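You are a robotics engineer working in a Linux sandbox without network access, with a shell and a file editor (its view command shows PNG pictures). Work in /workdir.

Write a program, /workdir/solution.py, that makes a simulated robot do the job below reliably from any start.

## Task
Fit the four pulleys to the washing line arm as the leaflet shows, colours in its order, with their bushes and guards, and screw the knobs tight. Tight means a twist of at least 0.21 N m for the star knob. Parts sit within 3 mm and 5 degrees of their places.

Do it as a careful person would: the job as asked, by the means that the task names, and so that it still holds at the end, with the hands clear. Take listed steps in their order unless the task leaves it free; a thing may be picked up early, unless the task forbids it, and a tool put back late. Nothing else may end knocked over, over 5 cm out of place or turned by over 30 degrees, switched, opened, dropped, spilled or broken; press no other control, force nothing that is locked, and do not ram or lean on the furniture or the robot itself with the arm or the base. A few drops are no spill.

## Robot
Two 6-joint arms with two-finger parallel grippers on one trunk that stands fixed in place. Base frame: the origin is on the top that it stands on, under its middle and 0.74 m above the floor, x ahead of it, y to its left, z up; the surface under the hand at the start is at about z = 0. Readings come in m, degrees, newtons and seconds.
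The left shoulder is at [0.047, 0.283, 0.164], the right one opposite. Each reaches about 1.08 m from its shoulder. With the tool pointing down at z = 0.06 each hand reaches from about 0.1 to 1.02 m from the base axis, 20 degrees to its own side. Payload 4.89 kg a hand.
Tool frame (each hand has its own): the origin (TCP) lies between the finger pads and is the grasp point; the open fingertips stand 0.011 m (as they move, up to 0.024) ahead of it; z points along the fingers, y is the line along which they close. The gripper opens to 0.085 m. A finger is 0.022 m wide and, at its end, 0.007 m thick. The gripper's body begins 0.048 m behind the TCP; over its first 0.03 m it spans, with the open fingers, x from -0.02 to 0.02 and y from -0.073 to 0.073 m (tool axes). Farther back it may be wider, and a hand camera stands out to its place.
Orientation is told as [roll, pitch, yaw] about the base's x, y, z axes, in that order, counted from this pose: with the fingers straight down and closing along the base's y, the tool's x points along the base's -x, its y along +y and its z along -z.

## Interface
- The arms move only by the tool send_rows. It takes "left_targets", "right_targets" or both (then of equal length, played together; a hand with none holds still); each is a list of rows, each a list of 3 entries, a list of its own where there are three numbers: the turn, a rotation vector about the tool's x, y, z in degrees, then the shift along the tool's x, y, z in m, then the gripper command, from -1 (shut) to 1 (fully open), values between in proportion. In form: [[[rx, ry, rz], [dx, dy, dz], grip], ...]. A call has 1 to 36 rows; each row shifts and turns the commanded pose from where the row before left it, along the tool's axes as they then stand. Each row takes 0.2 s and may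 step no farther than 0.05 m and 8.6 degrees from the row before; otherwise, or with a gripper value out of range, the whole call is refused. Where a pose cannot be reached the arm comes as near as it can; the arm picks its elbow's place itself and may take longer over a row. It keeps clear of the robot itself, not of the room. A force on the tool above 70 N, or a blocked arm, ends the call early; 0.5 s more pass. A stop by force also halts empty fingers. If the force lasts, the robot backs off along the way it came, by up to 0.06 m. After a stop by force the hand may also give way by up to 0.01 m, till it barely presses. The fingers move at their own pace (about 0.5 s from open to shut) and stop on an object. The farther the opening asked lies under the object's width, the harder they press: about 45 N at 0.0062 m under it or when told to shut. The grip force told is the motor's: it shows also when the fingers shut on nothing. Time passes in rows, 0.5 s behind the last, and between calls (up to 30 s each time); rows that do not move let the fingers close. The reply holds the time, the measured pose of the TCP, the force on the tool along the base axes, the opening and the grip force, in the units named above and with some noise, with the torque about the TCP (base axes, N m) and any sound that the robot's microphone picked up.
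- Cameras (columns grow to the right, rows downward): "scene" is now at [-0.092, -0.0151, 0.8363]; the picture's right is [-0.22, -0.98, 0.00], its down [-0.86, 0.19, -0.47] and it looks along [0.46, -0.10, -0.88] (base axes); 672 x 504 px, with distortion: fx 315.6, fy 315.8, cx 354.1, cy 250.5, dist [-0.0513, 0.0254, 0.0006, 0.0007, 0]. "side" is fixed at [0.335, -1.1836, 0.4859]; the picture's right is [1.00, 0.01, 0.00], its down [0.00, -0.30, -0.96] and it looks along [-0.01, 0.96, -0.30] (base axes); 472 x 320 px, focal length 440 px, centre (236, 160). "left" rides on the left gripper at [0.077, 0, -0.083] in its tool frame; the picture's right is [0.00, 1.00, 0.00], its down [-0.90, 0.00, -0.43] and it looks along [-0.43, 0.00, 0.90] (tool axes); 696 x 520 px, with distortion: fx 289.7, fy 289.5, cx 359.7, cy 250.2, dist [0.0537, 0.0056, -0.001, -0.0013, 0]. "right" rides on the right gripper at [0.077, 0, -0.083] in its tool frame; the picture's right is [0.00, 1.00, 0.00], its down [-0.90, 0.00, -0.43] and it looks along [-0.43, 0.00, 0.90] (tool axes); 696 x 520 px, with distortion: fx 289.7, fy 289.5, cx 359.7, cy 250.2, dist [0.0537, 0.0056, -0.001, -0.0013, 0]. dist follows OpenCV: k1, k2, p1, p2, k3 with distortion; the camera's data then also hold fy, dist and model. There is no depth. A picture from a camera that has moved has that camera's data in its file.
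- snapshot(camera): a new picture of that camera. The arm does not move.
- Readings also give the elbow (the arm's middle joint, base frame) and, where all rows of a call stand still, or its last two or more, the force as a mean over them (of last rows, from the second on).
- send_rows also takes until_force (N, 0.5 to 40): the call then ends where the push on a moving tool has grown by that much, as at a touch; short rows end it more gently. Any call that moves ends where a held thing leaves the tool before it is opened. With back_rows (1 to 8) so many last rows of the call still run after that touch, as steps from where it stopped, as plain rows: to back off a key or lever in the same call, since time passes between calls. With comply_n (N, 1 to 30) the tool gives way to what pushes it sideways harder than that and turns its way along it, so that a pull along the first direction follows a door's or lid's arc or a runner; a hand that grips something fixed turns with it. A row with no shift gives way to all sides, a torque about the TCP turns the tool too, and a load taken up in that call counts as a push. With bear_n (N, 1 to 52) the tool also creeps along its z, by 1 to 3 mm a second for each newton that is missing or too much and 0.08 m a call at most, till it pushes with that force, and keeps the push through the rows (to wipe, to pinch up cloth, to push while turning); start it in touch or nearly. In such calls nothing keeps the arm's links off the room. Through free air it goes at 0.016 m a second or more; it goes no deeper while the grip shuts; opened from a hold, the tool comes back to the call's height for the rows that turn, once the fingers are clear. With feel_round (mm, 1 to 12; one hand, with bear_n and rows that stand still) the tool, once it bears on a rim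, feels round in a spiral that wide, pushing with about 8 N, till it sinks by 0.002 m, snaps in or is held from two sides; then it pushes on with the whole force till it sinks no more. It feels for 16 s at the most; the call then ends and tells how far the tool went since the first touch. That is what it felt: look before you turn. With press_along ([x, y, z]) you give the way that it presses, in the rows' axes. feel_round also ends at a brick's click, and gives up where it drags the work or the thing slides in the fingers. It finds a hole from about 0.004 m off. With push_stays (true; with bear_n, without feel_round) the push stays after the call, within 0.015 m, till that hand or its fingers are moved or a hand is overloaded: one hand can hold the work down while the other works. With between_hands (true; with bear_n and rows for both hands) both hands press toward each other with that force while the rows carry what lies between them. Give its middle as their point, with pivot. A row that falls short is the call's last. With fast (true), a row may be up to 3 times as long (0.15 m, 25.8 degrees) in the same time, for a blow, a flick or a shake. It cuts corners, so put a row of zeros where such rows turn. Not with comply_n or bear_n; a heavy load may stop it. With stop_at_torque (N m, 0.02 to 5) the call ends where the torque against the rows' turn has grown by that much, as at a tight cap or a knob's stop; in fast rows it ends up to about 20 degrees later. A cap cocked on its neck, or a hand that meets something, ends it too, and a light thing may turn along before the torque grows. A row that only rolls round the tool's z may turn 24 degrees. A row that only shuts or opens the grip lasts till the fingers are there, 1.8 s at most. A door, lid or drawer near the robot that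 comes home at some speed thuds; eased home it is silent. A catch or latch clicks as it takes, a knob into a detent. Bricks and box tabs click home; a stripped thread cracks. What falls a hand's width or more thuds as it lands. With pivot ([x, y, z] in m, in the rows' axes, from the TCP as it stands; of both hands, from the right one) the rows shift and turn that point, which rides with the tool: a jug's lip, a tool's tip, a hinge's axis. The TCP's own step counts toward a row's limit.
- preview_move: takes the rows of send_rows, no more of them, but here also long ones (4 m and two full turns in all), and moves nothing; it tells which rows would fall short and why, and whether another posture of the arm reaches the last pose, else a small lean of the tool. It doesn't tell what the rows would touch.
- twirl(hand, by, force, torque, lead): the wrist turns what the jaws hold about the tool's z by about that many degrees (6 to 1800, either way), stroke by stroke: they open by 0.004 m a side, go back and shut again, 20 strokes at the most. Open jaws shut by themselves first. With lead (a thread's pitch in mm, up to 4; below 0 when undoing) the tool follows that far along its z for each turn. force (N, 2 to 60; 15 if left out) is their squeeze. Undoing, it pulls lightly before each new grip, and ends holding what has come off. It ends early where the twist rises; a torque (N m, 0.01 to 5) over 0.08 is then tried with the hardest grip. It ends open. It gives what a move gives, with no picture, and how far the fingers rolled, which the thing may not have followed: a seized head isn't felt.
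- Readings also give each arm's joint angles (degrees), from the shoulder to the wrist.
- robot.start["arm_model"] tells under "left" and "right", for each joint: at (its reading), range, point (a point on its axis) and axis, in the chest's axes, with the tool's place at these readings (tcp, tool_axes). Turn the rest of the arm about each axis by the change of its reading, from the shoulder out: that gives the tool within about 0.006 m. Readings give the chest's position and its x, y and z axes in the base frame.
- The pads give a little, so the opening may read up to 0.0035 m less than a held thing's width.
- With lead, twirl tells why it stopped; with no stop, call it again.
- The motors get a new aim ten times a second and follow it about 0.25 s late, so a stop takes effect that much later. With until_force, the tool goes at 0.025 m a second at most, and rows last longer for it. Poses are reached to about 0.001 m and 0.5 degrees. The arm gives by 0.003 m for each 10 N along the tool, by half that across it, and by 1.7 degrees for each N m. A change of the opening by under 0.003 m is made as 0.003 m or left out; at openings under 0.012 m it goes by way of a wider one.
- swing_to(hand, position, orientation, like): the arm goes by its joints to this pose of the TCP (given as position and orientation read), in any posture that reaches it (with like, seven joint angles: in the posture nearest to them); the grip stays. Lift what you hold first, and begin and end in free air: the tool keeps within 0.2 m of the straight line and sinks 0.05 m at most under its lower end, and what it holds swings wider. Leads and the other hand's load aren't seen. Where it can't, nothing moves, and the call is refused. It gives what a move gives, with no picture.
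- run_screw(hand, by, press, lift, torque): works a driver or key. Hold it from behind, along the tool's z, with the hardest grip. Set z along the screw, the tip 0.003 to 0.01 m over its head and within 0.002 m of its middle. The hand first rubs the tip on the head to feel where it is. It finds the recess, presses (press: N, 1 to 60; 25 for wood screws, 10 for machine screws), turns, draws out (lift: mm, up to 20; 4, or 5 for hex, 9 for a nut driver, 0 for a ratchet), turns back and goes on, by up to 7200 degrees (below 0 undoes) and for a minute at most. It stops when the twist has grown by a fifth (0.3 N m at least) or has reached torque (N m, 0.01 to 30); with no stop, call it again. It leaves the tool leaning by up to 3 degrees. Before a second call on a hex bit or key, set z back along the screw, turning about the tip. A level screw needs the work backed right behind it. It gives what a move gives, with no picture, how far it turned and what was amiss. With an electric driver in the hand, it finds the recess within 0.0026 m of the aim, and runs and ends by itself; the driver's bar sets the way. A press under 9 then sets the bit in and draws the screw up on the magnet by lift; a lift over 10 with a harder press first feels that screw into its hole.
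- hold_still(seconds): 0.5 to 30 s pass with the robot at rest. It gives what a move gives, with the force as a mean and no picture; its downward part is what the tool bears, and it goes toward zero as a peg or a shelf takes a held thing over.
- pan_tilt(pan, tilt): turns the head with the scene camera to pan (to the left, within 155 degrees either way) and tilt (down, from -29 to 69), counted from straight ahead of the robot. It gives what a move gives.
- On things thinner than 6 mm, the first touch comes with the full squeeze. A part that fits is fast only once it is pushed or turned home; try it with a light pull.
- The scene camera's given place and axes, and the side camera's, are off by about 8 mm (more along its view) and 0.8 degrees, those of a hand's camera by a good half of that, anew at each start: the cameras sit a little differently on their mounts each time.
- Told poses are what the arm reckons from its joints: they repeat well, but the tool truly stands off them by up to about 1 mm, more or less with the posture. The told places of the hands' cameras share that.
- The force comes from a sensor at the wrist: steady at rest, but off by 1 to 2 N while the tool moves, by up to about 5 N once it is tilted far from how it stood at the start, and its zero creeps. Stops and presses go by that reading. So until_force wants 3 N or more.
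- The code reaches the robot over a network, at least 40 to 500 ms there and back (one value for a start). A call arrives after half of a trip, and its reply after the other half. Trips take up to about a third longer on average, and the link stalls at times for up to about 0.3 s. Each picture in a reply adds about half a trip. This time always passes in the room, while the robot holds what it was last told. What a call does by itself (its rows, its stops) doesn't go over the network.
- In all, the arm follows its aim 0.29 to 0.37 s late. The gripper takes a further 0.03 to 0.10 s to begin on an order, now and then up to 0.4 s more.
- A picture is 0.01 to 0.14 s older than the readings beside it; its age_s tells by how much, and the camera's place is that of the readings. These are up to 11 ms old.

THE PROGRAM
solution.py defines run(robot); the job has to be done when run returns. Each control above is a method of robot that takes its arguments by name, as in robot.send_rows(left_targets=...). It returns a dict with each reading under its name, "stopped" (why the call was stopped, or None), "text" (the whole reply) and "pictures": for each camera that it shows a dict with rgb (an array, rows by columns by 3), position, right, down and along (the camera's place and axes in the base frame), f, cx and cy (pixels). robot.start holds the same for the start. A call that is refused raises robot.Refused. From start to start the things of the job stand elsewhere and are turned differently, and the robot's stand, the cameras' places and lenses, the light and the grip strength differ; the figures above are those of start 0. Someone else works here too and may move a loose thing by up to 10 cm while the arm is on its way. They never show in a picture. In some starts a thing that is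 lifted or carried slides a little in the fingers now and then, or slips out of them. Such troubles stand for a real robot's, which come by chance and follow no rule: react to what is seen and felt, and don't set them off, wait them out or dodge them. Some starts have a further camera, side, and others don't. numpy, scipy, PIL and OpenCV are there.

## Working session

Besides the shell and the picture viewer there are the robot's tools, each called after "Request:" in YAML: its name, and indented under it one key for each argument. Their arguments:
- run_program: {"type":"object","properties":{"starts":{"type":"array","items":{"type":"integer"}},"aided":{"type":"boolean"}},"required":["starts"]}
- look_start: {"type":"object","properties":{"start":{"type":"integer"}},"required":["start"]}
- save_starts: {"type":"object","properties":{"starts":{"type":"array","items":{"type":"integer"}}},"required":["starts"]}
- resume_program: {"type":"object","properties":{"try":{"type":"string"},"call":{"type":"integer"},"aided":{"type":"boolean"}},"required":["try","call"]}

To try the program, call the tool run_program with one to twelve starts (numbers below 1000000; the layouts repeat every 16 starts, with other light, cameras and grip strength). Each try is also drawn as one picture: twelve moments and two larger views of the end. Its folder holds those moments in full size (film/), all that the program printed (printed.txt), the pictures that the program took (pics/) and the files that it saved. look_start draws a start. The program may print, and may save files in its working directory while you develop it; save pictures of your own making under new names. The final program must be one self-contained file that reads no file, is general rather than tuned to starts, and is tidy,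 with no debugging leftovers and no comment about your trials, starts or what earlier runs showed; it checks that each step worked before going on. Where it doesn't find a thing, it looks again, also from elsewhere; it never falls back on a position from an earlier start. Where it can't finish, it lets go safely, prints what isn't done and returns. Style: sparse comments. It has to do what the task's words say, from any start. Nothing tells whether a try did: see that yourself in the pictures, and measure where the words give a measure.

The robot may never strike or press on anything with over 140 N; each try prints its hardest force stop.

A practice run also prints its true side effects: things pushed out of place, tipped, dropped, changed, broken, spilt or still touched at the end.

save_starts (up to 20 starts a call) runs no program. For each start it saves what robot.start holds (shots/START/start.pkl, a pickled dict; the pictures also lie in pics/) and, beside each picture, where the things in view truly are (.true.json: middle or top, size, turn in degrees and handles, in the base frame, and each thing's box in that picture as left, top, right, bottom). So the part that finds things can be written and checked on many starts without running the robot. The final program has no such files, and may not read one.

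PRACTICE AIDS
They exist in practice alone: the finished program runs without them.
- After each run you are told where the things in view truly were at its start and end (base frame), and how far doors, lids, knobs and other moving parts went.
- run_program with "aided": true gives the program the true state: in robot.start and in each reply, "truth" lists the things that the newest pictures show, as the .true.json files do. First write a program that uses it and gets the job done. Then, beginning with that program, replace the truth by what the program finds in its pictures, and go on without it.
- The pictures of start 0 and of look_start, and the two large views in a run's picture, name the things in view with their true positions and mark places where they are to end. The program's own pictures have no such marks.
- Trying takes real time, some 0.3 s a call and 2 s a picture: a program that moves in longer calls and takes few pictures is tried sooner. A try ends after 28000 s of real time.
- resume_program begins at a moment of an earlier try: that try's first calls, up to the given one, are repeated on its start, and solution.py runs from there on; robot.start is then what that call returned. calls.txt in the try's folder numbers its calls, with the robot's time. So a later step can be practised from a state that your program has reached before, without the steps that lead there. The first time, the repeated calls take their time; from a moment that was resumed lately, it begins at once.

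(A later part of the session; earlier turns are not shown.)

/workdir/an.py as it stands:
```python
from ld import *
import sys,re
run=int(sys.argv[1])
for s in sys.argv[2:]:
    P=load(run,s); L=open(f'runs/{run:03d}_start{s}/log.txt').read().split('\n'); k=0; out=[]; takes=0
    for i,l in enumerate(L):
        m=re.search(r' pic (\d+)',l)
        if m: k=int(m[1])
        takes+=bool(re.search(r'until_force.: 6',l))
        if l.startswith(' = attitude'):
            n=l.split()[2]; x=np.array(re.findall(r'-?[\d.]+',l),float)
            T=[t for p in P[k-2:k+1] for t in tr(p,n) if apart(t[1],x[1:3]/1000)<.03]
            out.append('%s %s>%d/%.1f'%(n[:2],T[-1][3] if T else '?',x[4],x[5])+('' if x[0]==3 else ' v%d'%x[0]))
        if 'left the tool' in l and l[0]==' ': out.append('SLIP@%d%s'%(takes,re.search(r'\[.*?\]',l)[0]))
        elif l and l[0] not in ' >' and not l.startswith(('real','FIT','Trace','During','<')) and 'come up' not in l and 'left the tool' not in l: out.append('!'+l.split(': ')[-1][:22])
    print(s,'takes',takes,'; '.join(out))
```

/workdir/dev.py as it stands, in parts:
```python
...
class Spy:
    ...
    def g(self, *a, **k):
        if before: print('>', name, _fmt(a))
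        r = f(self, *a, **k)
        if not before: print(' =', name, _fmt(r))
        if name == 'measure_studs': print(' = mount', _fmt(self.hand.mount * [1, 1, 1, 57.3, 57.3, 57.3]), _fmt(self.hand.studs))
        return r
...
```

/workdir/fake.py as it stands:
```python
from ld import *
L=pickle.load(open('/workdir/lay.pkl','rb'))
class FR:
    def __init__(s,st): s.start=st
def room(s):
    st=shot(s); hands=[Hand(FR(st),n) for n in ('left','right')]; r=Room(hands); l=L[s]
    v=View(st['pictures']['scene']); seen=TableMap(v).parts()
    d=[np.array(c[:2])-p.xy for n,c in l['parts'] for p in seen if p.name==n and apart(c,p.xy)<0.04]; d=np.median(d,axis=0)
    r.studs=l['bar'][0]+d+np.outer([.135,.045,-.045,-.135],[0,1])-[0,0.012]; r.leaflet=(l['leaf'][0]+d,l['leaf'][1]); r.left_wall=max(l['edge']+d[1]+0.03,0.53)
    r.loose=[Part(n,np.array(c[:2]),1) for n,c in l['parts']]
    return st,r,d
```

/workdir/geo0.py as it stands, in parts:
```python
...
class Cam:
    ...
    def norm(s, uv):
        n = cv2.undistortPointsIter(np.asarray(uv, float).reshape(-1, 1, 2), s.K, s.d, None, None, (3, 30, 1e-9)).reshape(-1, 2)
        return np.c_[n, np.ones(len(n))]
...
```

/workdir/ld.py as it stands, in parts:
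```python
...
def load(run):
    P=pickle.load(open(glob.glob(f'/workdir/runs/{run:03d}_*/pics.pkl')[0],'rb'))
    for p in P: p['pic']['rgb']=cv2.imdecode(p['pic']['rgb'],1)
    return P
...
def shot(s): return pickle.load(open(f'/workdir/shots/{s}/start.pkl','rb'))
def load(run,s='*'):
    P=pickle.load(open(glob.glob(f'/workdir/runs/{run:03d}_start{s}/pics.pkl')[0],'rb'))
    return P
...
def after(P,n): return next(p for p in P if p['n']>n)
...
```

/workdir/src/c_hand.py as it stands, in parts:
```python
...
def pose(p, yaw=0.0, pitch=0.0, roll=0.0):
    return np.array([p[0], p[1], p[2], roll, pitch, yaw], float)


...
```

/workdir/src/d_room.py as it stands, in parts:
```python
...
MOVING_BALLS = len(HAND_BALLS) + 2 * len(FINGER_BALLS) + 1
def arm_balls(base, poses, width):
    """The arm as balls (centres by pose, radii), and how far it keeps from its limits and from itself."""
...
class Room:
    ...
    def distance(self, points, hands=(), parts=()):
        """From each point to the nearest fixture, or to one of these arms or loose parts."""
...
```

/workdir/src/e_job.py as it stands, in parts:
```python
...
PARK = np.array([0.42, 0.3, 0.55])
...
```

Request:
run_program:
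  starts: [5,37,39,40,41,42,45,46,48,50,51,53]
  aided: true

```text
start 5: the program ran to its end; ended at 1194 s after 618 calls; force stops 0; side effects: none; picture: runs/013_start5/film.png
truly, at the start (base frame, m): brass bush middle [0.397, -0.042, 0.011], turned 4.0 degrees; green pulley middle [0.478, 0.113, 0.009], turned 13.0 degrees; line guard middle [0.155, -0.322, 0.008], turned 82.0 degrees; brass bush middle [0.469, -0.095, 0.011], turned 174.0 degrees; red pulley middle [0.137, 0.286, 0.009], turned 0.0 degrees; line guard middle [0.459, -0.561, 0.008], turned 51.0 degrees; brass bush middle [0.149, -0.013, 0.011], turned -109.0 degrees; blue pulley middle [0.47, 0.264, 0.009], turned 101.0 degrees; line guard middle [0.307, -0.475, 0.008], turned 86.0 degrees; brass bush middle [0.392, 0.162, 0.011], turned -9.0 degrees; yellow pulley middle [0.191, 0.096, 0.009], turned -97.0 degrees; line guard middle [0.409, -0.276, 0.008], turned 47.0 degrees; star knob middle [0.232, -0.112, 0.01], turned -131.0 degrees; star knob middle [0.116, -0.158, 0.01], turned 127.0 degrees; star knob middle [0.173, -0.077, 0.01], turned -81.0 degrees; star knob middle [0.241, -0.601, 0.01], turned -56.0 degrees
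truly, at the end (base frame, m): brass bush middle [0.305, 0.0, 0.031], turned -24.0 degrees; green pulley middle [0.305, -0.001, 0.031], turned 44.0 degrees; line guard middle [0.155, -0.322, 0.008], turned 82.0 degrees; brass bush middle [0.305, -0.09, 0.031], turned 143.0 degrees; red pulley middle [0.305, -0.09, 0.031], turned 6.0 degrees; line guard middle [0.306, -0.09, 0.045], turned 131.0 degrees; brass bush middle [0.306, -0.27, 0.031], turned -169.0 degrees; blue pulley middle [0.306, -0.18, 0.031], turned 160.0 degrees; line guard middle [0.306, -0.18, 0.045], turned 62.0 degrees; brass bush middle [0.305, -0.18, 0.031], turned -83.0 degrees; yellow pulley middle [0.185, 0.045, 0.009], turned -84.0 degrees; line guard middle [0.305, 0.0, 0.045], turned 92.0 degrees; star knob middle [0.305, 0.0, 0.062], turned -129.0 degrees; star knob middle [0.305, -0.18, 0.062], turned 173.0 degrees; star knob middle [0.305, -0.09, 0.062], turned -8.0 degrees; star knob middle [0.241, -0.601, 0.01], turned -56.0 degrees
end 1194s
z [31, 31, 8, 31, 31, 45, 31, 31, 45, 31, 9, 45, 62, 62, 62, 10] tilts []
bush for stud 1: it didn't come up with the hand
Not done: pulley on stud 4, guard on stud 4, tight knob on s
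real 1128 cpu 78

start 37: the program ran to its end; ended at 1401 s after 564 calls; force stops 0; side effects: none; picture: runs/013_start37/film.png
truly, at the start (base frame, m): brass bush middle [0.397, -0.042, 0.011], turned 4.0 degrees; green pulley middle [0.478, 0.113, 0.009], turned 13.0 degrees; line guard middle [0.155, -0.322, 0.008], turned 82.0 degrees; brass bush middle [0.469, -0.095, 0.011], turned 174.0 degrees; red pulley middle [0.137, 0.286, 0.009], turned 0.0 degrees; line guard middle [0.459, -0.561, 0.008], turned 51.0 degrees; brass bush middle [0.149, -0.013, 0.011], turned -109.0 degrees; blue pulley middle [0.47, 0.264, 0.009], turned 101.0 degrees; line guard middle [0.307, -0.475, 0.008], turned 86.0 degrees; brass bush middle [0.392, 0.162, 0.011], turned -9.0 degrees; yellow pulley middle [0.191, 0.096, 0.009], turned -97.0 degrees; line guard middle [0.409, -0.276, 0.008], turned 47.0 degrees; star knob middle [0.232, -0.112, 0.01], turned -131.0 degrees; star knob middle [0.116, -0.158, 0.01], turned 127.0 degrees; star knob middle [0.173, -0.077, 0.01], turned -81.0 degrees; star knob middle [0.241, -0.601, 0.01], turned -56.0 degrees
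truly, at the end (base frame, m): brass bush middle [0.305, 0.0, 0.031], turned 18.0 degrees; green pulley middle [0.306, 0.0, 0.031], turned 43.0 degrees; line guard middle [0.155, -0.322, 0.008], turned 82.0 degrees; brass bush middle [0.305, -0.09, 0.031], turned -172.0 degrees; red pulley middle [0.306, -0.09, 0.031], turned 15.0 degrees; line guard middle [0.305, -0.09, 0.045], turned 126.0 degrees; brass bush middle [0.305, -0.27, 0.031], turned -169.0 degrees; blue pulley middle [0.305, -0.18, 0.031], turned 161.0 degrees; line guard middle [0.306, -0.18, 0.045], turned 61.0 degrees; brass bush middle [0.305, -0.18, 0.031], turned 37.0 degrees; yellow pulley middle [0.185, 0.025, 0.009], turned -134.0 degrees; line guard middle [0.305, 0.0, 0.045], turned 92.0 degrees; star knob middle [0.305, 0.0, 0.062], turned -130.0 degrees; star knob middle [0.305, -0.18, 0.062], turned 111.0 degrees; star knob middle [0.305, -0.09, 0.062], turned -127.0 degrees; star knob middle [0.241, -0.601, 0.01], turned -56.0 degrees
end 1400s
z [31, 31, 8, 31, 31, 45, 31, 31, 45, 31, 9, 45, 62, 62, 62, 10] tilts []
Not done: pulley on stud 4, guard on stud 4, tight knob on s
real 1189 cpu 53

start 39: the program ran to its end; ended at 1240 s after 553 calls; force stops 0; side effects: none; picture: runs/013_start39/film.png
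truly, at the start (base frame, m): brass bush middle [0.091, 0.301, 0.011], turned 172.0 degrees; green pulley middle [0.378, 0.24, 0.009], turned 14.0 degrees; line guard middle [0.189, -0.315, 0.008], turned -41.0 degrees; brass bush middle [0.302, 0.25, 0.011], turned -126.0 degrees; red pulley middle [0.446, 0.323, 0.009], turned 155.0 degrees; line guard middle [0.365, -0.292, 0.008], turned 135.0 degrees; brass bush middle [0.37, -0.026, 0.011], turned 3.0 degrees; blue pulley middle [0.167, 0.086, 0.009], turned 151.0 degrees; line guard middle [0.394, -0.123, 0.008], turned -117.0 degrees; brass bush middle [0.474, 0.009, 0.011], turned 28.0 degrees; yellow pulley middle [0.3, 0.414, 0.009], turned -55.0 degrees; line guard middle [0.341, -0.49, 0.008], turned 27.0 degrees; star knob middle [0.435, 0.142, 0.01], turned -124.0 degrees; star knob middle [0.166, -0.152, 0.01], turned -100.0 degrees; star knob middle [0.242, 0.157, 0.01], turned -166.0 degrees; star knob middle [0.416, -0.015, 0.01], turned 5.0 degrees
truly, at the end (base frame, m): brass bush middle [0.305, -0.17, 0.031], turned 144.0 degrees; green pulley middle [0.305, 0.099, 0.031], turned -1.0 degrees; line guard middle [0.306, -0.17, 0.045], turned -70.0 degrees; brass bush middle [0.305, -0.08, 0.031], turned 178.0 degrees; red pulley middle [0.305, 0.01, 0.031], turned -155.0 degrees; line guard middle [0.305, 0.01, 0.045], turned 180.0 degrees; brass bush middle [0.305, 0.1, 0.031], turned -31.0 degrees; blue pulley middle [0.304, -0.08, 0.031], turned 165.0 degrees; line guard middle [0.305, 0.1, 0.045], turned -106.0 degrees; brass bush middle [0.305, 0.01, 0.031], turned 115.0 degrees; yellow pulley middle [0.305, -0.17, 0.031], turned -160.0 degrees; line guard middle [0.306, -0.08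, 0.045], turned 81.0 degrees; star knob middle [0.305, 0.01, 0.062], turned -69.0 degrees; star knob middle [0.305, -0.08, 0.062], turned -66.0 degrees; star knob middle [0.305, -0.17, 0.062], turned 172.0 degrees; star knob middle [0.305, 0.1, 0.062], turned -8.0 degrees
end 1240s
z [31, 31, 45, 31, 31, 45, 31, 31, 45, 31, 31, 45, 62, 62, 62, 62] tilts [180]
e it was seen
yellow pulley for stud 4: the arm stopped on its way (stoppe
yellow pulley for stud 4: it has slid in the fingers
guard for stud 4: it didn't come up with the hand
All four pulleys are fitted and their knobs are tight.
real 1196 cpu 95

start 40: the program ran to its end; ended at 860 s after 397 calls; force stops 0; side effects: none; picture: runs/013_start40/film.png
truly, at the start (base frame, m): brass bush middle [0.405, 0.359, 0.011], turned 18.0 degrees; green pulley middle [0.106, 0.263, 0.009], turned -109.0 degrees; line guard middle [0.184, -0.14, 0.008], turned -55.0 degrees; brass bush middle [0.421, 0.183, 0.011], turned 2.0 degrees; red pulley middle [0.227, 0.449, 0.009], turned 24.0 degrees; line guard middle [0.216, -0.3, 0.008], turned 110.0 degrees; brass bush middle [0.379, -0.039, 0.011], turned 29.0 degrees; blue pulley middle [0.224, 0.311, 0.009], turned 174.0 degrees; line guard middle [0.4, 0.101, 0.008], turned -87.0 degrees; brass bush middle [0.222, 0.01, 0.011], turned 39.0 degrees; yellow pulley middle [0.432, 0.26, 0.009], turned 39.0 degrees; line guard middle [0.494, -0.174, 0.008], turned -86.0 degrees; star knob middle [0.203, 0.103, 0.01], turned -106.0 degrees; star knob middle [0.183, 0.194, 0.01], turned -166.0 degrees; star knob middle [0.143, 0.035, 0.01], turned 8.0 degrees; star knob middle [0.576, -0.272, 0.01], turned -155.0 degrees
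truly, at the end (base frame, m): brass bush middle [0.305, -0.07, 0.031], turned 78.0 degrees; green pulley middle [0.306, 0.2, 0.031], turned -39.0 degrees; line guard middle [0.305, 0.11, 0.045], turned -10.0 degrees; brass bush middle [0.305, 0.2, 0.031], turned 2.0 degrees; red pulley middle [0.305, 0.11, 0.031], turned 39.0 degrees; line guard middle [0.305, -0.07, 0.045], turned -114.0 degrees; brass bush middle [0.305, 0.02, 0.031], turned 41.0 degrees; blue pulley middle [0.305, 0.02, 0.031], turned -136.0 degrees; line guard middle [0.305, 0.2, 0.045], turned -72.0 degrees; brass bush middle [0.305, 0.11, 0.031], turned 54.0 degrees; yellow pulley middle [0.305, -0.07, 0.031], turned 83.0 degrees; line guard middle [0.305, 0.02, 0.045], turned -39.0 degrees; star knob middle [0.305, 0.2, 0.062], turned -127.0 degrees; star knob middle [0.305, -0.07, 0.062], turned -9.0 degrees; star knob middle [0.305, 0.11, 0.062], turned 111.0 degrees; star knob middle [0.305, 0.02, 0.062], turned -135.0 degrees
end 860s
z [31, 31, 45, 31, 31, 45, 31, 31, 45, 31, 31, 45, 62, 62, 62, 62] tilts []
yellow pulley for stud 4: it isn't under the hand
All four pulleys are fitted and their knobs are tight.
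real 849 cpu 38

start 41: the program ran to its end; ended at 977 s after 418 calls; force stops 0; side effects: none; picture: runs/013_start41/film.png
truly, at the start (base frame, m): brass bush middle [0.374, -0.016, 0.011], turned -37.0 degrees; green pulley middle [0.171, -0.151, 0.009], turned -22.0 degrees; line guard middle [0.128, -0.539, 0.008], turned 170.0 degrees; brass bush middle [0.209, -0.252, 0.011], turned -64.0 degrees; red pulley middle [0.231, 0.25, 0.009], turned 95.0 degrees; line guard middle [0.175, -0.36, 0.008], turned -1.0 degrees; brass bush middle [0.484, 0.146, 0.011], turned 41.0 degrees; blue pulley middle [0.399, -0.105, 0.009], turned -4.0 degrees; line guard middle [0.46, -0.42, 0.008], turned -109.0 degrees; brass bush middle [0.44, -0.323, 0.011], turned -87.0 degrees; yellow pulley middle [0.221, 0.094, 0.009], turned -6.0 degrees; line guard middle [0.237, -0.497, 0.008], turned -96.0 degrees; star knob middle [0.499, -0.261, 0.01], turned -95.0 degrees; star knob middle [0.289, -0.378, 0.01], turned 50.0 degrees; star knob middle [0.42, 0.043, 0.01], turned -20.0 degrees; star knob middle [0.417, -0.216, 0.01], turned 164.0 degrees
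truly, at the end (base frame, m): brass bush middle [0.305, 0.0, 0.031], turned -39.0 degrees; green pulley middle [0.304, 0.001, 0.031], turned 8.0 degrees; line guard middle [0.306, -0.18, 0.045], turned -165.0 degrees; brass bush middle [0.305, -0.27, 0.031], turned -77.0 degrees; red pulley middle [0.306, -0.09, 0.031], turned 35.0 degrees; line guard middle [0.306, -0.27, 0.045], turned -35.0 degrees; brass bush middle [0.305, -0.09, 0.031], turned 71.0 degrees; blue pulley middle [0.306, -0.18, 0.031], turned 11.0 degrees; line guard middle [0.305, 0.0, 0.045], turned -78.0 degrees; brass bush middle [0.305, -0.18, 0.031], turned -57.0 degrees; yellow pulley middle [0.306, -0.27, 0.031], turned 39.0 degrees; line guard middle [0.306, -0.09, 0.045], turned -106.0 degrees; star knob middle [0.305, -0.18, 0.062], turned -91.0 degrees; star knob middle [0.305, -0.27, 0.062], turned 104.0 degrees; star knob middle [0.305, -0.09, 0.062], turned -15.0 degrees; star knob middle [0.305, 0.0, 0.062], turned 174.0 degrees
end 977s
z [31, 31, 45, 31, 31, 45, 31, 31, 45, 31, 31, 45, 62, 62, 62, 62] tilts []
knob for stud 4: it isn't where it was seen
All four pulleys are fitted and their knobs are tight.
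real 968 cpu 49

start 42: the program ran to its end; ended at 871 s after 371 calls; force stops 0; side effects: none; picture: runs/013_start42/film.png
truly, at the start (base frame, m): brass bush middle [0.428, 0.194, 0.011], turned 41.0 degrees; green pulley middle [0.257, 0.277, 0.009], turned 52.0 degrees; line guard middle [0.293, -0.273, 0.008], turned -179.0 degrees; brass bush middle [0.383, 0.077, 0.011], turned -93.0 degrees; red pulley middle [0.466, -0.066, 0.009], turned -9.0 degrees; line guard middle [0.334, -0.446, 0.008], turned -25.0 degrees; brass bush middle [0.49, -0.179, 0.011], turned -74.0 degrees; blue pulley middle [0.105, 0.007, 0.009], turned -163.0 degrees; line guard middle [0.187, -0.075, 0.008], turned -13.0 degrees; brass bush middle [0.389, -0.136, 0.011], turned 157.0 degrees; yellow pulley middle [0.437, 0.335, 0.009], turned 143.0 degrees; line guard middle [0.458, -0.36, 0.008], turned -87.0 degrees; star knob middle [0.247, 0.1, 0.01], turned -68.0 degrees; star knob middle [0.101, -0.109, 0.01], turned -146.0 degrees; star knob middle [0.374, -0.329, 0.01], turned 34.0 degrees; star knob middle [0.371, -0.081, 0.01], turned 71.0 degrees
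truly, at the end (base frame, m): brass bush middle [0.305, 0.01, 0.031], turned 55.0 degrees; green pulley middle [0.305, 0.1, 0.031], turned 7.0 degrees; line guard middle [0.305, -0.17, 0.045], turned 107.0 degrees; brass bush middle [0.305, 0.1, 0.031], turned -93.0 degrees; red pulley middle [0.305, 0.01, 0.031], turned 21.0 degrees; line guard middle [0.305, -0.08, 0.045], turned 35.0 degrees; brass bush middle [0.305, -0.17, 0.031], turned -42.0 degrees; blue pulley middle [0.305, -0.081, 0.031], turned -118.0 degrees; line guard middle [0.305, 0.1, 0.045], turned 2.0 degrees; brass bush middle [0.305, -0.08, 0.031], turned 174.0 degrees; yellow pulley middle [0.306, -0.17, 0.031], turned -142.0 degrees; line guard middle [0.305, 0.01, 0.045], turned -27.0 degrees; star knob middle [0.305, 0.01, 0.062], turned -69.0 degrees; star knob middle [0.305, -0.17, 0.062], turned 170.0 degrees; star knob middle [0.305, -0.08, 0.062], turned 51.0 degrees; star knob middle [0.305, 0.1, 0.062], turned 52.0 degrees
end 871s
z [31, 31, 45, 31, 31, 45, 31, 45, 31, 31, 45, 62, 62, 62, 62] tilts []
bush for stud 2: it isn't under the hand
All four pulleys are fitted and their knobs are tight.
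real 851 cpu 32

start 45: the program ran to its end; ended at 1080 s after 430 calls; force stops 0; side effects: none; picture: runs/013_start45/film.png
truly, at the start (base frame, m): brass bush middle [0.406, -0.075, 0.011], turned -56.0 degrees; green pulley middle [0.18, -0.099, 0.009], turned 97.0 degrees; line guard middle [0.264, -0.359, 0.008], turned 127.0 degrees; brass bush middle [0.062, -0.067, 0.011], turned 171.0 degrees; red pulley middle [0.356, 0.228, 0.009], turned 100.0 degrees; line guard middle [0.3, -0.475, 0.008], turned 2.0 degrees; brass bush middle [0.376, 0.289, 0.011], turned -79.0 degrees; blue pulley middle [0.417, 0.087, 0.009], turned 172.0 degrees; line guard middle [0.443, -0.357, 0.008], turned -78.0 degrees; brass bush middle [0.232, -0.186, 0.011], turned 16.0 degrees; yellow pulley middle [0.592, 0.159, 0.009], turned 173.0 degrees; line guard middle [0.408, -0.522, 0.008], turned 177.0 degrees; star knob middle [0.392, -0.215, 0.01], turned -26.0 degrees; star knob middle [0.045, -0.256, 0.01], turned 82.0 degrees; star knob middle [0.423, -0.131, 0.01], turned -122.0 degrees; star knob middle [0.223, -0.278, 0.01], turned 92.0 degrees
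truly, at the end (base frame, m): brass bush middle [0.305, 0.0, 0.031], turned -59.0 degrees; green pulley middle [0.306, 0.0, 0.031], turned 111.0 degrees; line guard middle [0.306, -0.18, 0.045], turned 109.0 degrees; brass bush middle [0.305, -0.27, 0.031], turned 73.0 degrees; red pulley middle [0.306, -0.09, 0.031], turned 130.0 degrees; line guard middle [0.305, -0.27, 0.045], turned -13.0 degrees; brass bush middle [0.305, -0.18, 0.031], turned -26.0 degrees; blue pulley middle [0.305, -0.181, 0.031], turned -156.0 degrees; line guard middle [0.305, 0.0, 0.045], turned -63.0 degrees; brass bush middle [0.305, -0.09, 0.031], turned 35.0 degrees; yellow pulley middle [0.305, -0.271, 0.031], turned -107.0 degrees; line guard middle [0.305, -0.09, 0.045], turned -108.0 degrees; star knob middle [0.305, -0.09, 0.062], turned -67.0 degrees; star knob middle [0.305, -0.27, 0.062], turned 110.0 degrees; star knob middle [0.305, 0.0, 0.062], turned -128.0 degrees; star knob middle [0.305, -0.18, 0.062], turned 53.0 degrees
end 1080s
z [31, 31, 45, 31, 31, 45, 31, 31, 45, 31, 31, 45, 62, 62, 62, 62] tilts []
bush for stud 4: it didn't come up with the hand
All four pulleys are fitted and their knobs are tight.
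real 1045 cpu 54

start 46: the program ran to its end; ended at 1142 s after 506 calls; force stops 0; side effects: none; picture: runs/013_start46/film.png
truly, at the start (base frame, m): brass bush middle [0.431, 0.097, 0.011], turned 138.0 degrees; green pulley middle [0.164, 0.026, 0.009], turned -19.0 degrees; line guard middle [0.391, -0.215, 0.008], turned 82.0 degrees; brass bush middle [0.402, -0.073, 0.011], turned -2.0 degrees; red pulley middle [0.376, 0.287, 0.009], turned -65.0 degrees; line guard middle [0.174, -0.237, 0.008], turned 14.0 degrees; brass bush middle [0.44, 0.241, 0.011], turned -90.0 degrees; blue pulley middle [0.323, 0.451, 0.009], turned -35.0 degrees; line guard middle [0.405, -0.004, 0.008], turned -120.0 degrees; brass bush middle [0.496, 0.014, 0.011], turned 25.0 degrees; yellow pulley middle [0.088, 0.157, 0.009], turned -166.0 degrees; line guard middle [0.178, -0.339, 0.008], turned -48.0 degrees; star knob middle [0.499, -0.041, 0.01], turned 60.0 degrees; star knob middle [0.243, -0.061, 0.01], turned -61.0 degrees; star knob middle [0.235, 0.095, 0.01], turned 158.0 degrees; star knob middle [0.365, -0.384, 0.01], turned 64.0 degrees
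truly, at the end (base frame, m): brass bush middle [0.305, 0.1, 0.031], turned 139.0 degrees; green pulley middle [0.306, 0.099, 0.031], turned 26.0 degrees; line guard middle [0.305, 0.01, 0.045], turned 111.0 degrees; brass bush middle [0.305, 0.01, 0.031], turned -1.0 degrees; red pulley middle [0.304, 0.009, 0.031], turned -35.0 degrees; line guard middle [0.305, -0.08, 0.045], turned 19.0 degrees; brass bush middle [0.305, -0.17, 0.031], turned -31.0 degrees; blue pulley middle [0.305, -0.079, 0.031], turned -83.0 degrees; line guard middle [0.305, 0.1, 0.045], turned -106.0 degrees; brass bush middle [0.305, -0.08, 0.031], turned 55.0 degrees; yellow pulley middle [0.306, -0.17, 0.031], turned -91.0 degrees; line guard middle [0.305, -0.17, 0.045], turned -43.0 degrees; star knob middle [0.305, -0.08, 0.062], turned 49.0 degrees; star knob middle [0.305, 0.1, 0.062], turned -76.0 degrees; star knob middle [0.305, 0.01, 0.062], turned 171.0 degrees; star knob middle [0.305, -0.17, 0.062], turned 55.0 degrees
end 1142s
z [31, 31, 45, 31, 31, 45, 31, 31, 45, 31, 31, 45, 62, 62, 62, 62] tilts []
yellow pulley for stud 4: it isn't under the hand
yellow pulley for stud 4: the arm stopped on its way (None)
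yellow pulley for stud 4: the arm stopped on its way (None)
All four pulleys are fitted and their knobs are tight.
real 1062 cpu 61

start 48: the program ran to its end; ended at 923 s after 411 calls; force stops 0; side effects: none; picture: runs/013_start48/film.png
truly, at the start (base frame, m): brass bush middle [0.431, 0.263, 0.011], turned -167.0 degrees; green pulley middle [0.268, 0.241, 0.009], turned 111.0 degrees; line guard middle [0.302, -0.312, 0.008], turned -36.0 degrees; brass bush middle [0.44, -0.004, 0.011], turned -180.0 degrees; red pulley middle [0.346, 0.384, 0.009], turned -63.0 degrees; line guard middle [0.113, -0.151, 0.008], turned -170.0 degrees; brass bush middle [0.529, 0.002, 0.011], turned 157.0 degrees; blue pulley middle [0.581, 0.186, 0.009], turned -157.0 degrees; line guard middle [0.416, -0.292, 0.008], turned -105.0 degrees; brass bush middle [0.421, 0.046, 0.011], turned 30.0 degrees; yellow pulley middle [0.16, 0.033, 0.009], turned 97.0 degrees; line guard middle [0.173, -0.333, 0.008], turned -98.0 degrees; star knob middle [0.394, -0.207, 0.01], turned -78.0 degrees; star knob middle [0.235, 0.061, 0.01], turned 119.0 degrees; star knob middle [0.435, -0.102, 0.01], turned 147.0 degrees; star knob middle [0.218, -0.058, 0.01], turned 99.0 degrees
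truly, at the end (base frame, m): brass bush middle [0.305, 0.1, 0.031], turned 146.0 degrees; green pulley middle [0.305, 0.1, 0.031], turned 154.0 degrees; line guard middle [0.305, -0.08, 0.045], turned -4.0 degrees; brass bush middle [0.305, 0.01, 0.031], turned 138.0 degrees; red pulley middle [0.306, 0.01, 0.031], turned -18.0 degrees; line guard middle [0.305, 0.1, 0.045], turned -144.0 degrees; brass bush middle [0.305, -0.17, 0.031], turned 156.0 degrees; blue pulley middle [0.305, -0.079, 0.031], turned -82.0 degrees; line guard middle [0.305, 0.01, 0.045], turned -60.0 degrees; brass bush middle [0.305, -0.08, 0.031], turned -110.0 degrees; yellow pulley middle [0.306, -0.17, 0.031], turned 142.0 degrees; line guard middle [0.305, -0.17, 0.045], turned -134.0 degrees; star knob middle [0.305, -0.17, 0.062], turned -69.0 degrees; star knob middle [0.305, 0.1, 0.062], turned 112.0 degrees; star knob middle [0.305, -0.08, 0.062], turned 170.0 degrees; star knob middle [0.305, 0.01, 0.062], turned 112.0 degrees
end 923s
z [31, 31, 45, 31, 31, 45, 31, 31, 45, 31, 31, 45, 62, 62, 62, 62] tilts []
bush for stud 1: the arm stopped on its way (stopped in row
bush for stud 4: it isn't where it was seen
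All four pulleys are fitted and their knobs are tight.
real 916 cpu 54

start 50: the program ran to its end; ended at 954 s after 415 calls; force stops 0; side effects: none; picture: runs/013_start50/film.png
truly, at the start (base frame, m): brass bush middle [0.308, 0.175, 0.011], turned -173.0 degrees; green pulley middle [0.084, 0.149, 0.009], turned -54.0 degrees; line guard middle [0.22, -0.263, 0.008], turned -61.0 degrees; brass bush middle [0.407, -0.062, 0.011], turned 83.0 degrees; red pulley middle [0.145, 0.025, 0.009], turned -148.0 degrees; line guard middle [0.448, -0.293, 0.008], turned 173.0 degrees; brass bush middle [0.39, 0.174, 0.011], turned 37.0 degrees; blue pulley middle [0.274, 0.487, 0.009], turned -79.0 degrees; line guard middle [0.322, -0.248, 0.008], turned -68.0 degrees; brass bush middle [0.071, -0.067, 0.011], turned 96.0 degrees; yellow pulley middle [0.423, 0.25, 0.009], turned 21.0 degrees; line guard middle [0.403, -0.413, 0.008], turned -58.0 degrees; star knob middle [0.155, -0.055, 0.01], turned -122.0 degrees; star knob middle [0.411, -0.209, 0.01], turned 64.0 degrees; star knob middle [0.107, -0.128, 0.01], turned 134.0 degrees; star knob middle [0.323, -0.172, 0.01], turned 24.0 degrees
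truly, at the end (base frame, m): brass bush middle [0.255, -0.03, 0.031], turned -143.0 degrees; green pulley middle [0.256, 0.15, 0.031], turned -24.0 degrees; line guard middle [0.255, -0.03, 0.045], turned 165.0 degrees; brass bush middle [0.255, 0.06, 0.031], turned 113.0 degrees; red pulley middle [0.256, 0.06, 0.031], turned -103.0 degrees; line guard middle [0.255, 0.06, 0.045], turned -127.0 degrees; brass bush middle [0.255, 0.15, 0.031], turned 36.0 degrees; blue pulley middle [0.255, -0.031, 0.031], turned -69.0 degrees; line guard middle [0.255, 0.15, 0.045], turned -53.0 degrees; brass bush middle [0.255, -0.12, 0.031], turned 55.0 degrees; yellow pulley middle [0.256, -0.12, 0.031], turned 66.0 degrees; line guard middle [0.255, -0.12, 0.045], turned -118.0 degrees; star knob middle [0.255, -0.12, 0.062], turned 172.0 degrees; star knob middle [0.255, -0.03, 0.062], turned 46.0 degrees; star knob middle [0.255, 0.15, 0.062], turned 111.0 degrees; star knob middle [0.255, 0.06, 0.062], turned 45.0 degrees
end 953s
z [31, 31, 45, 31, 31, 45, 31, 31, 45, 31, 31, 45, 62, 62, 62, 62] tilts []
guard for stud 3: it has slid in the fingers
All four pulleys are fitted and their knobs are tight.
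real 951 cpu 53

start 51: the program ran to its end; ended at 1027 s after 453 calls; force stops 0; side effects: none; picture: runs/013_start51/film.png
truly, at the start (base frame, m): brass bush middle [0.406, 0.358, 0.011], turned 123.0 degrees; green pulley middle [0.211, 0.01, 0.009], turned -70.0 degrees; line guard middle [0.188, -0.091, 0.008], turned 50.0 degrees; brass bush middle [0.23, 0.22, 0.011], turned 138.0 degrees; red pulley middle [0.379, -0.065, 0.009], turned -101.0 degrees; line guard middle [0.325, -0.439, 0.008], turned -43.0 degrees; brass bush middle [0.297, 0.273, 0.011], turned 82.0 degrees; blue pulley middle [0.386, 0.161, 0.009], turned 96.0 degrees; line guard middle [0.198, -0.209, 0.008], turned -128.0 degrees; brass bush middle [0.312, 0.321, 0.011], turned 153.0 degrees; yellow pulley middle [0.167, 0.367, 0.009], turned 162.0 degrees; line guard middle [0.551, -0.303, 0.008], turned 154.0 degrees; star knob middle [0.315, -0.27, 0.01], turned 60.0 degrees; star knob middle [0.469, -0.015, 0.01], turned -100.0 degrees; star knob middle [0.158, -0.364, 0.01], turned -88.0 degrees; star knob middle [0.404, -0.22, 0.01], turned 48.0 degrees
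truly, at the end (base frame, m): brass bush middle [0.305, -0.08, 0.031], turned -178.0 degrees; green pulley middle [0.305, 0.1, 0.031], turned -56.0 degrees; line guard middle [0.305, 0.1, 0.045], turned 2.0 degrees; brass bush middle [0.305, -0.17, 0.031], turned 47.0 degrees; red pulley middle [0.305, 0.01, 0.031], turned -86.0 degrees; line guard middle [0.305, -0.17, 0.045], turned 1.0 degrees; blue pulley middle [0.306, -0.08, 0.031], turned 126.0 degrees; line guard middle [0.305, -0.08, 0.045], turned -179.0 degrees; yellow pulley middle [0.305, -0.17, 0.031], turned 67.0 degrees; line guard middle [0.305, 0.01, 0.045], turned 75.0 degrees; star knob middle [0.305, -0.08, 0.062], turned 122.0 degrees; star knob middle [0.305, 0.1, 0.062], turned -127.0 degrees; star knob middle [0.305, -0.17, 0.062], turned -76.0 degrees; star knob middle [0.305, 0.01, 0.062], turned 53.0 degrees
end 1027s
z [31, 31, 45, 31, 31, 45, 31, 45, 31, 45, 62, 62, 62, 62] tilts []
rs met something beside it
knob for stud 4: the arm stopped on its way (None)
knob for stud 4: the arm stopped on its way (None)
knob for stud 4: it didn't come up with the hand
All four pulleys are fitted and their knobs are tight.
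real 1045 cpu 78

start 53: the program ran to its end; ended at 1456 s after 700 calls; force stops 0; side effects: none; picture: runs/013_start53/film.png
truly, at the start (base frame, m): brass bush middle [0.397, -0.042, 0.011], turned 4.0 degrees; green pulley middle [0.478, 0.113, 0.009], turned 13.0 degrees; line guard middle [0.155, -0.322, 0.008], turned 82.0 degrees; brass bush middle [0.469, -0.095, 0.011], turned 174.0 degrees; red pulley middle [0.137, 0.286, 0.009], turned 0.0 degrees; line guard middle [0.459, -0.561, 0.008], turned 51.0 degrees; brass bush middle [0.149, -0.013, 0.011], turned -109.0 degrees; blue pulley middle [0.47, 0.264, 0.009], turned 101.0 degrees; line guard middle [0.307, -0.475, 0.008], turned 86.0 degrees; brass bush middle [0.392, 0.162, 0.011], turned -9.0 degrees; yellow pulley middle [0.191, 0.096, 0.009], turned -97.0 degrees; line guard middle [0.409, -0.276, 0.008], turned 47.0 degrees; star knob middle [0.232, -0.112, 0.01], turned -131.0 degrees; star knob middle [0.116, -0.158, 0.01], turned 127.0 degrees; star knob middle [0.173, -0.077, 0.01], turned -81.0 degrees; star knob middle [0.241, -0.601, 0.01], turned -56.0 degrees
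truly, at the end (base frame, m): brass bush middle [0.305, 0.0, 0.031], turned 18.0 degrees; green pulley middle [0.305, 0.0, 0.031], turned 43.0 degrees; line guard middle [0.306, -0.27, 0.045], turned -110.0 degrees; brass bush middle [0.305, -0.09, 0.031], turned -173.0 degrees; red pulley middle [0.306, -0.09, 0.031], turned 131.0 degrees; line guard middle [0.305, -0.089, 0.045], turned -8.0 degrees; brass bush middle [0.305, -0.27, 0.031], turned -172.0 degrees; blue pulley middle [0.306, -0.181, 0.031], turned 161.0 degrees; line guard middle [0.306, -0.18, 0.045], turned 33.0 degrees; brass bush middle [0.305, -0.18, 0.031], turned 36.0 degrees; yellow pulley middle [0.306, -0.271, 0.031], turned 102.0 degrees; line guard middle [0.306, 0.0, 0.045], turned 63.0 degrees; star knob middle [0.305, 0.0, 0.062], turned -130.0 degrees; star knob middle [0.305, -0.18, 0.062], turned 168.0 degrees; star knob middle [0.305, -0.09, 0.062], turned -128.0 degrees; star knob middle [0.305, -0.27, 0.062], turned -12.0 degrees
end 1455s
z [31, 31, 45, 31, 31, 45, 31, 31, 45, 31, 31, 45, 62, 62, 62, 62] tilts [180, 180]
topped i
yellow pulley for stud 4: it didn't come up with the hand
guard for stud 2: the arm stopped on its way (stopped in row
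guard for stud 2: it didn't come up with the hand
All four pulleys are fitted and their knobs are tight.
real 1398 cpu 97
```

```bash
cd /workdir; python an.py 13 5 37 39 46 51 53; awk '/> fit \(yellow/{f=1} f' runs/013_start5/log.txt | head -48 | cut -c1-170
```

```text
5 takes 39 SLIP@1[397.7, -42.0, 74.6]; bu 0>0/0.8; bu 0>0/0.9; bu 0>0/0.9; bu 0>0/0.9; !pulley on stud 4, guar
37 takes 38 !pulley on stud 4, guar
39 takes 23 SLIP@1[370.4, -25.5, 135.7]; bu 0>0/0.9; bu 0>0/0.8; !it isn't under the han; bu 0>0/0.9; bu 0>0/0.9; !it isn't where it was ; !it isn't where it was ; bu 0>0/0.8; bu 0>0/0.8; SLIP@10[386.0, 352.7, 127.5]; ye 180>0/1.1; ye 180>0/1.1; !it has slid in the fin; ye 180>0/1.1; SLIP@17[198.7, -297.0, 96.5]; gu 0>0/0.8; gu 0>0/0.8; !All four pulleys are f
46 takes 20 !it isn't under the han; ye 0>0/1.0; !the arm stopped on its; !the arm stopped on its; ye 0>0/1.0; !All four pulleys are f
51 takes 21 !it isn't under the han; SLIP@10[170.5, -38.6, 116.6]; gu 0>0/0.8; gu 0>0/0.8; gu 0>0/0.8; gu 0>0/0.8; gu 0>0/0.8; kn 0>0/0.7; !the fingers met someth; !the arm stopped on its; !the arm stopped on its; kn 0>0/0.7; kn 0>0/0.8; !All four pulleys are f
53 takes 42 SLIP@10[335.0, 39.7, 131.9]; re 180>0/0.8; re ?>0/1.0; re 180>0/0.9; re 180>0/1.0; re 180>0/1.0; SLIP@27[204.7, 40.5, 127.7]; ye ?>0/1.1; SLIP@30[414.7, -425.9, 137.0]; gu 180>180/0.9; gu 0>0/0.8; SLIP@32[432.8, -454.5, 137.5]; gu 0>0/0.8; gu 0>0/0.8; gu 0>0/0.8; gu 0>0/0.8; gu 0>0/0.8; !All four pulleys are f
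> fit (yellow, 3)
 = choose (left, yellow(191,97), [191.6 96.4 24.8 0.0 15.0 -45.0])
  #244 450s send_ l  [206.1, 82.8, 130.3] [-0.4, 15.2, -45.0] F [-0.8, -0.3, 0.4] Mz -0.06 w69.1 0.0 
  #245 pic 76 left
 = observe (yellow(191,97))
 = examine yellow(191,97)
  #246 453s send_ l  [191.7, 97.1, 53.5] [-0.4, 15.1, -44.9] F [-0.8, -0.2, 0.5] Mz -0.04 w69.1 0.2 
  #247 pic 77 left
  #248 455s send_ l {'until_force': 6} [190.3, 96.2, 24.6] [-0.4, 15.2, -44.9] F [-0.2, 0.1, -0.1] Mz -0.01 w69.1 0.1 
  #249 457s send_ l  [190.4, 96.2, 24.8] [-0.5, 15.1, -45.0] F [-0.1, -0.1, 0.9] Mz -0.02 w50.4 21.9 
  #250 459s send_ l  [205.8, 82.6, 130.4] [-0.5, 15.2, -45.0] F [-1.3, 0.2, 0.0] Mz -0.06 w50.4 22.2 
 = take False
> put_down ()
  #251 461s send_ l  [164.9, 86.5, 53.2] [-0.4, 15.2, -59.9] F [-0.6, -0.5, 0.7] Mz -0.06 w50.4 21.4 
  #252 463s send_ l {'until_force': 5} [165.3, 86.6, 25.8] [-0.4, 15.2, -59.9] F [-0.5, 0.1, 0.5] Mz -0.01 w50.4 21.5 
  #253 464s send_ l  [165.2, 86.6, 25.8] [-0.4, 15.2, -59.9] F [-0.1, -0.1, 0.6] Mz -0.01 w68.8 0.0 
  #254 466s send_ l  [176.8, 67.1, 134.3] [-0.4, 15.2, -59.9] F [0.0, -0.1, 0.7] Mz -0.03 w68.8 0.1 
 = choose (left, yellow(165,87|0.90), [165.3 85.9 24.8 0.0 15.0 -75.0])
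  #255 468s send_ l  [170.5, 67.6, 130.6] [-0.2, 15.0, -74.9] F [-0.3, 0.0, 0.9] Mz -0.01 w68.8 0.1 
  #256 pic 78 left
 = observe (yellow(165,86))
 = examine yellow(165,86)
  #257 470s send_ l  [165.0, 87.2, 53.4] [-0.2, 15.0, -74.9] F [-1.0, 0.1, 0.6] Mz -0.05 w68.8 0.0 
  #258 pic 79 left
  #259 472s send_ l {'until_force': 6} [165.5, 84.6, 24.6] [-0.2, 15.0, -74.9] F [-0.9, -0.7, 0.9] Mz -0.06 w68.8 0.1 
  #260 474s send_ l  [165.4, 84.4, 24.7] [-0.2, 15.0, -74.9] F [-0.4, -0.3, 1.1] Mz -0.04 w51.5 21.7 
  #261 476s send_ l  [171.1, 66.9, 131.0] [-0.2, 15.0, -74.9] F [-0.4, -0.4, 0.6] Mz -0.04 w51.5 21.8 
 = take False
> put_down ()
  #262 478s send_ l  [166.2, 65.4, 53.3] [0.0, 15.0, -60.0] F [-0.2, -0.1, 0.3] Mz -0.02 w51.5 22.1 
  #263 480s send_ l {'until_force': 5} [165.9, 65.5, 25.8] [0.0, 15.0, -60.0] F [-0.1, -0.1, 0.6] Mz -0.02 w51.5 21.7 
  #264 481s send_ l  [165.9, 65.5, 25.8] [0.0, 15.0, -60.0] F [0.0, -0.6, 0.6] Mz -0.01 w69.6 0.0 
  #265 483s send_ l  [176.8, 46.3, 134.5] [0.0, 15.0, -60.0] F [-0.3, 0.1, 0.4] Mz -0.06 w69.6 0.1 
 = choose (left, yellow(165,67|0.90), [165.5 66.2 24.8 0.0 15.0 -60.0])
  #266 485s send_ l  [176.0, 50.1, 131.1] [0.0, 15.0, -60.0] F [-0.8, -0.1, 0.8] Mz -0.06 w69.6 0.0 
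  #267 pic 80 left
 = observe (yellow(165,67))
 = examine yellow(165,67)
  #268 487s send_ l  [165.3, 68.3, 53.3] [0.0, 15.0, -60.0] F [-0.4, -0.1, 1.5] Mz -0.02 w69.6 0.1 
  #269 pic 81 left
  #270 489s send_ l {'until_force': 6} [164.9, 66.4, 24.8] [0.0, 15.0, -60.0] F [-0.5, 0.3, 1.2] Mz -0.03 w69.6 0.0 
  #271 491s send_ l  [164.9, 66.3, 24.8] [0.0, 15.0, -60.0] F [-0.3, 0.0, 1.0] Mz -0.04 w51.5 21.4 
  #272 493s send_ l  [175.5, 50.5, 130.6] [0.0, 15.0, -60.0] F [-0.7, -0.6, 0.3] Mz -0.05 w51.5 21.2 
 = take False
> put_down ()
  #273 495s send_ l  [184.6, 47.1, 53.0] [0.0, 15.0, -60.0] F [-0.3, 0.1, 0.4] Mz -0.03 w51.5 21.9 
  #274 497s send_ l {'until_force': 5} [184.9, 47.1, 25.6] [0.0, 15.0, -60.0] F [-0.3, 0.1, 1.0] Mz -0.02 w51.5 22.4 
  #275 498s send_ l  [184.9, 47.1, 25.5] [0.0, 15.0, -60.0] F [-0.4, 0.2, 1.0] Mz -0.04 w69.6 0.0 
```

```bash
cd /workdir && grep -n -B9 -A7 'way (None)' runs/013_start46/log.txt | cut -c1-150 | grep -v ' pic ' | head -36; echo; grep -n -B9 -A42 'met something' runs/013_start51/log.txt | grep -v ' pic ' | cut -c1-150
```

```text
264- = observe ()
265-  #173 323s send_ r  [93.0, 162.7, 83.9] [0.0, 35.3, -60.9] F [1.7, 1.6, -0.2] Mz 0.2 w85.1 0.1 
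267-  #175 325s send_ r  [82.8, 158.6, 83.6] [-0.2, 35.2, -76.3] F [2.2, 1.8, -0.4] Mz 0.22 w85.1 0.1 
269- = attitude yellow 3 [67.8 205.5 0.0] tilt 0 score 0.97
270- = examine yellow(68,206)
271-  #177 334s send_ r  [108.2, 169.9, 251.6] [0.2, -15.4, 66.8] F [0.6, 0.1, 0.4] Mz 0.04 w70.0 0.0 
272:yellow pulley for stud 4: the arm stopped on its way (None)
273-> recover ()
274-  #178 336s send_ r  [108.2, 169.9, 251.5] [0.3, -15.4, 66.8] F [0.8, 0.1, 0.7] Mz 0.03 w85.1 0.0 
276- = observe (yellow(67,206), knob(234,95))
277- = choose (right, yellow(67,206), [70.0 201.2 25.2 0.0 -35.0 120.0])
278-  #180 338s send_ r  [108.2, 169.9, 251.5] [0.3, -15.4, 66.8] F [0.8, 0.1, 0.6] Mz 0.03 w70.0 0.1 
279:yellow pulley for stud 4: the arm stopped on its way (None)
280-> recover ()
281-  #181 340s send_ r  [108.2, 169.9, 251.5] [0.3, -15.4, 66.8] F [0.8, 0.1, 0.4] Mz 0.03 w85.1 0.1 
283- = observe (yellow(67,206), knob(234,95))
284-  #183 345s send_ r  [418.9, -300.7, 549.3] [0.3, -0.1, 0.2] F [-0.2, 0.0, 0.1] Mz 0.01 w85.1 0.1 
286- = observe ()

565-  #390 846s send_ r  [158.9, -318.7, 84.9] [-0.1, 35.0, 90.0] F [-0.3, -0.4, 2.0] Mz -0.03 w85.3 0.0 
567- = attitude knob 3 [156.1 -366.5 0.0] tilt 0 score 0.67
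568- = examine knob(156,-366)
569-  #392 858s send_ r  [260.1, -351.3, 177.1] [0.2, -34.3, -120.7] F [0.4, 1.2, 2.0] Mz -0.04 w48.5 0.1 
570-  #393 860s send_ r  [166.3, -360.7, 63.1] [-0.1, -35.0, -148.4] F [0.9, 2.0, 1.4] Mz 0.05 w48.5 0.1 
572-  #395 861s send_ r {'until_force': 6} [166.3, -360.6, 63.2] [0.0, -35.0, -148.4] F [0.9, 2.1, 1.6] Mz 0.05 w48.5 0.1 
573:knob for stud 4: the fingers met something beside it
574-> recover ()
575-  #396 862s send_ r  [166.5, -360.6, 66.2] [0.0, -35.0, -148.4] F [0.9, 2.5, 0.6] Mz 0.07 w48.5 0.0 
576- = choose (right, knob(374,-756|0.55), [374.0 -756.0 28.4 0.0 0.0 -105.0])
577-  #397 864s send_ r  [166.4, -360.6, 66.2] [0.0, -35.0, -148.4] F [0.6, 2.3, 0.7] Mz 0.07 w48.5 0.0 
578-knob for stud 4: the arm stopped on its way (None)
579-> recover ()
580-  #398 865s send_ r  [166.2, -360.6, 68.2] [0.0, -35.0, -148.4] F [0.5, 1.6, 0.8] Mz 0.03 w48.5 0.0 
581- = choose (right, knob(374,-756|0.55), [374.0 -756.0 28.4 0.0 0.0 -75.0])
582-  #399 868s send_ r  [166.3, -360.6, 68.1] [0.0, -35.0, -148.4] F [0.4, 1.6, 0.7] Mz 0.03 w48.5 0.1 
583-knob for stud 4: the arm stopped on its way (None)
584-> recover ()
585-  #400 869s send_ r  [166.3, -360.6, 68.1] [0.0, -35.0, -148.4] F [0.6, 1.4, 0.9] Mz 0.02 w48.5 0.1 
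586- = choose (right, knob(157,-364), [166.8 -358.7 29.4 0.0 45.0 31.5])
587-  #401 879s send_ r  [215.3, -329.3, 112.2] [-0.1, 44.9, 31.5] F [1.0, 2.4, 1.8] Mz 0.07 w48.5 0.0 
589- = observe (knob(158,-364))
590-  #403 882s send_ r  [158.0, -319.1, 84.9] [0.0, 35.1, 90.0] F [0.2, -0.3, 2.2] Mz -0.06 w85.3 0.1 
592-  #405 886s send_ r  [204.0, -364.7, 84.2] [0.0, 35.0, 0.1] F [0.2, 2.7, -0.2] Mz 0.16 w85.3 0.1 
594- = attitude knob 3 [156.5 -366.0 0.0] tilt 0 score 0.65
595- = examine knob(157,-366)
596-  #407 892s send_ r  [165.8, -360.3, 55.5] [0.2, 45.0, 31.3] F [0.8, 2.4, 1.7] Mz 0.07 w48.5 0.0 
598-  #409 894s send_ r {'until_force': 6} [167.5, -359.2, 29.4] [0.2, 45.0, 31.3] F [0.4, 2.1, 2.1] Mz 0.08 w48.5 0.0 
599-  #410 896s send_ r  [167.5, -359.2, 29.4] [0.2, 45.0, 31.3] F [0.6, 2.2, 2.7] Mz 0.07 w31.5 37.9 
600-  #411 897s send_ r  [166.9, -359.1, 39.8] [0.2, 45.0, 31.3] F [-0.1, 1.8, 1.7] Mz 0.07 w31.5 38.0 
601-knob for stud 4: it didn't come up with the hand
602-> recover ()
603-  #412 898s send_ r  [166.9, -359.1, 39.8] [0.2, 45.0, 31.3] F [-0.3, 2.0, 1.6] Mz 0.1 w31.5 37.7 
604-> put_down ()
605-  #413 901s send_ r  [374.5, -311.6, 55.7] [-0.2, 45.1, 20.1] F [1.2, 2.3, 1.7] Mz 0.11 w31.5 37.7 
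606-  #414 903s send_ r {'until_force': 5} [374.8, -311.6, 29.3] [-0.2, 45.1, 20.1] F [0.4, 2.1, 1.5] Mz 0.1 w31.5 38.1 {'stopped': 'row 7: touch'}
607-  #415 904s send_ r  [374.8, -311.6, 29.2] [-0.2, 45.1, 20.1] F [0.5, 2.2, 1.2] Mz 0.1 w49.5 0.0 
608-  #416 907s send_ r  [428.2, -291.6, 111.5] [-0.3, 45.1, 20.1] F [0.7, 2.7, 0.6] Mz 0.15 w49.5 0.1 
609- = choose (right, knob(365,-315|0.90), [364.9 -315.3 28.4 0.0 0.0 15.0])
610-  #417 910s send_ r  [365.0, -314.5, 134.5] [-0.2, 0.1, 15.1] F [0.4, 0.2, -0.2] Mz -0.02 w49.5 0.0 
612- = observe (knob(364,-316))
613-  #419 915s send_ r  [371.6, -327.5, 97.7] [-0.2, -10.1, 120.0] F [0.3, 0.0, -1.0] Mz 0.0 w85.3 0.1 
615-  #421 922s send_ r  [364.9, -301.3, 98.3] [0.0, -10.0, -90.0] F [-0.4, -0.2, 0.2] Mz -0.02 w85.3 0.0 
```

```bash
cd /workdir && ls runs/013_start51 runs/013_start51/film | head -30; grep -E '^ *(392|393|395|396|411)\b' runs/013_start51/calls.txt | cut -c1-400; cat > t.py <<'E'
from fake import *
def info(s,run,n,w):
    st,r,d=room(s%16); P=load(run,s); p=after(P,n); l=p['last']; h=r.hands[1]
    for k in r.hands: k.now=pose(PARK*(1,k.side,1))
    q=np.r_[l['right_position'],l['right_orientation']]; r.loose=[]
    C,R,sl=arm_balls(h.base,q,w); g=r.distance(C,[r.hands[0]])[0]-R
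    own=np.linalg.norm(C[0,:,None]-C[0,None,-7:],axis=2)-R[:,None]-R[-7:]
    print(s,q,l['right_joint angles'],'slack',sl,'gap',g[:-2].min().round(3),g[:-2].argmin(),C[0,g[:-2].argmin()],'own',own[:MOVING_BALLS].min().round(3),np.unravel_index(own[:MOVING_BALLS].argmin(),own[:MOVING_BALLS].shape),h.base)
info(46,13,178,.07); info(51,13,393,.0485); info(51,13,407,.0485)
print(shot(3)['arm_model']['right']['range'])
E
python t.py
```

```text
runs/013_start51:
calls.txt
film
film.png
log.txt
pics
pics.pkl
printed.txt
solution.py

runs/013_start51/film:
00_0s.png
01_47s.png
02_80s.png
03_122s.png
04_174s.png
05_242s.png
06_346s.png
07_487s.png
08_670s.png
09_788s.png
10_929s.png
11_1027s.png
392 857.5 s send_rows
393 859.8 s send_rows
395 860.9 s send_rows
396 861.8 s send_rows
411 897.2 s send_rows
46 [  0.108   0.17    0.252   0.3   -15.4    66.8  ] [72.8, 6.3, 0.0, 102.7, 124.4, 91.3, 5.8] slack [0.12] gap 0.028 6 [0.059 0.18  0.289] own 0.252 (np.int64(26), np.int64(0)) [ 0.06  -0.42   0.164]
51 [   0.166   -0.361    0.063   -0.1    -35.    -148.4  ] [-0.6, -23.9, 0.0, 151.7, 97.1, 107.7, 152.8] slack [0.021] gap 0.028 7 [ 0.139 -0.345  0.053] own 0.021 (np.int64(19), np.int64(6)) [ 0.06  -0.42   0.164]
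51 [ 0.166 -0.36   0.056  0.2   45.    31.3  ] [3.1, -10.9, 0.0, 148.3, 95.9, 109.3, -20.7] slack [0.013] gap 0.026 2 [ 0.137 -0.345  0.048] own 0.013 (np.int64(16), np.int64(6)) [ 0.06  -0.42   0.164]
[[-170.0, 170.0], [-95.0, 112.0], [0.0, 0.0], [2.0, 164.0], [-66.0, 273.0], [-170.0, 170.0], [-175.0, 175.0]]
```

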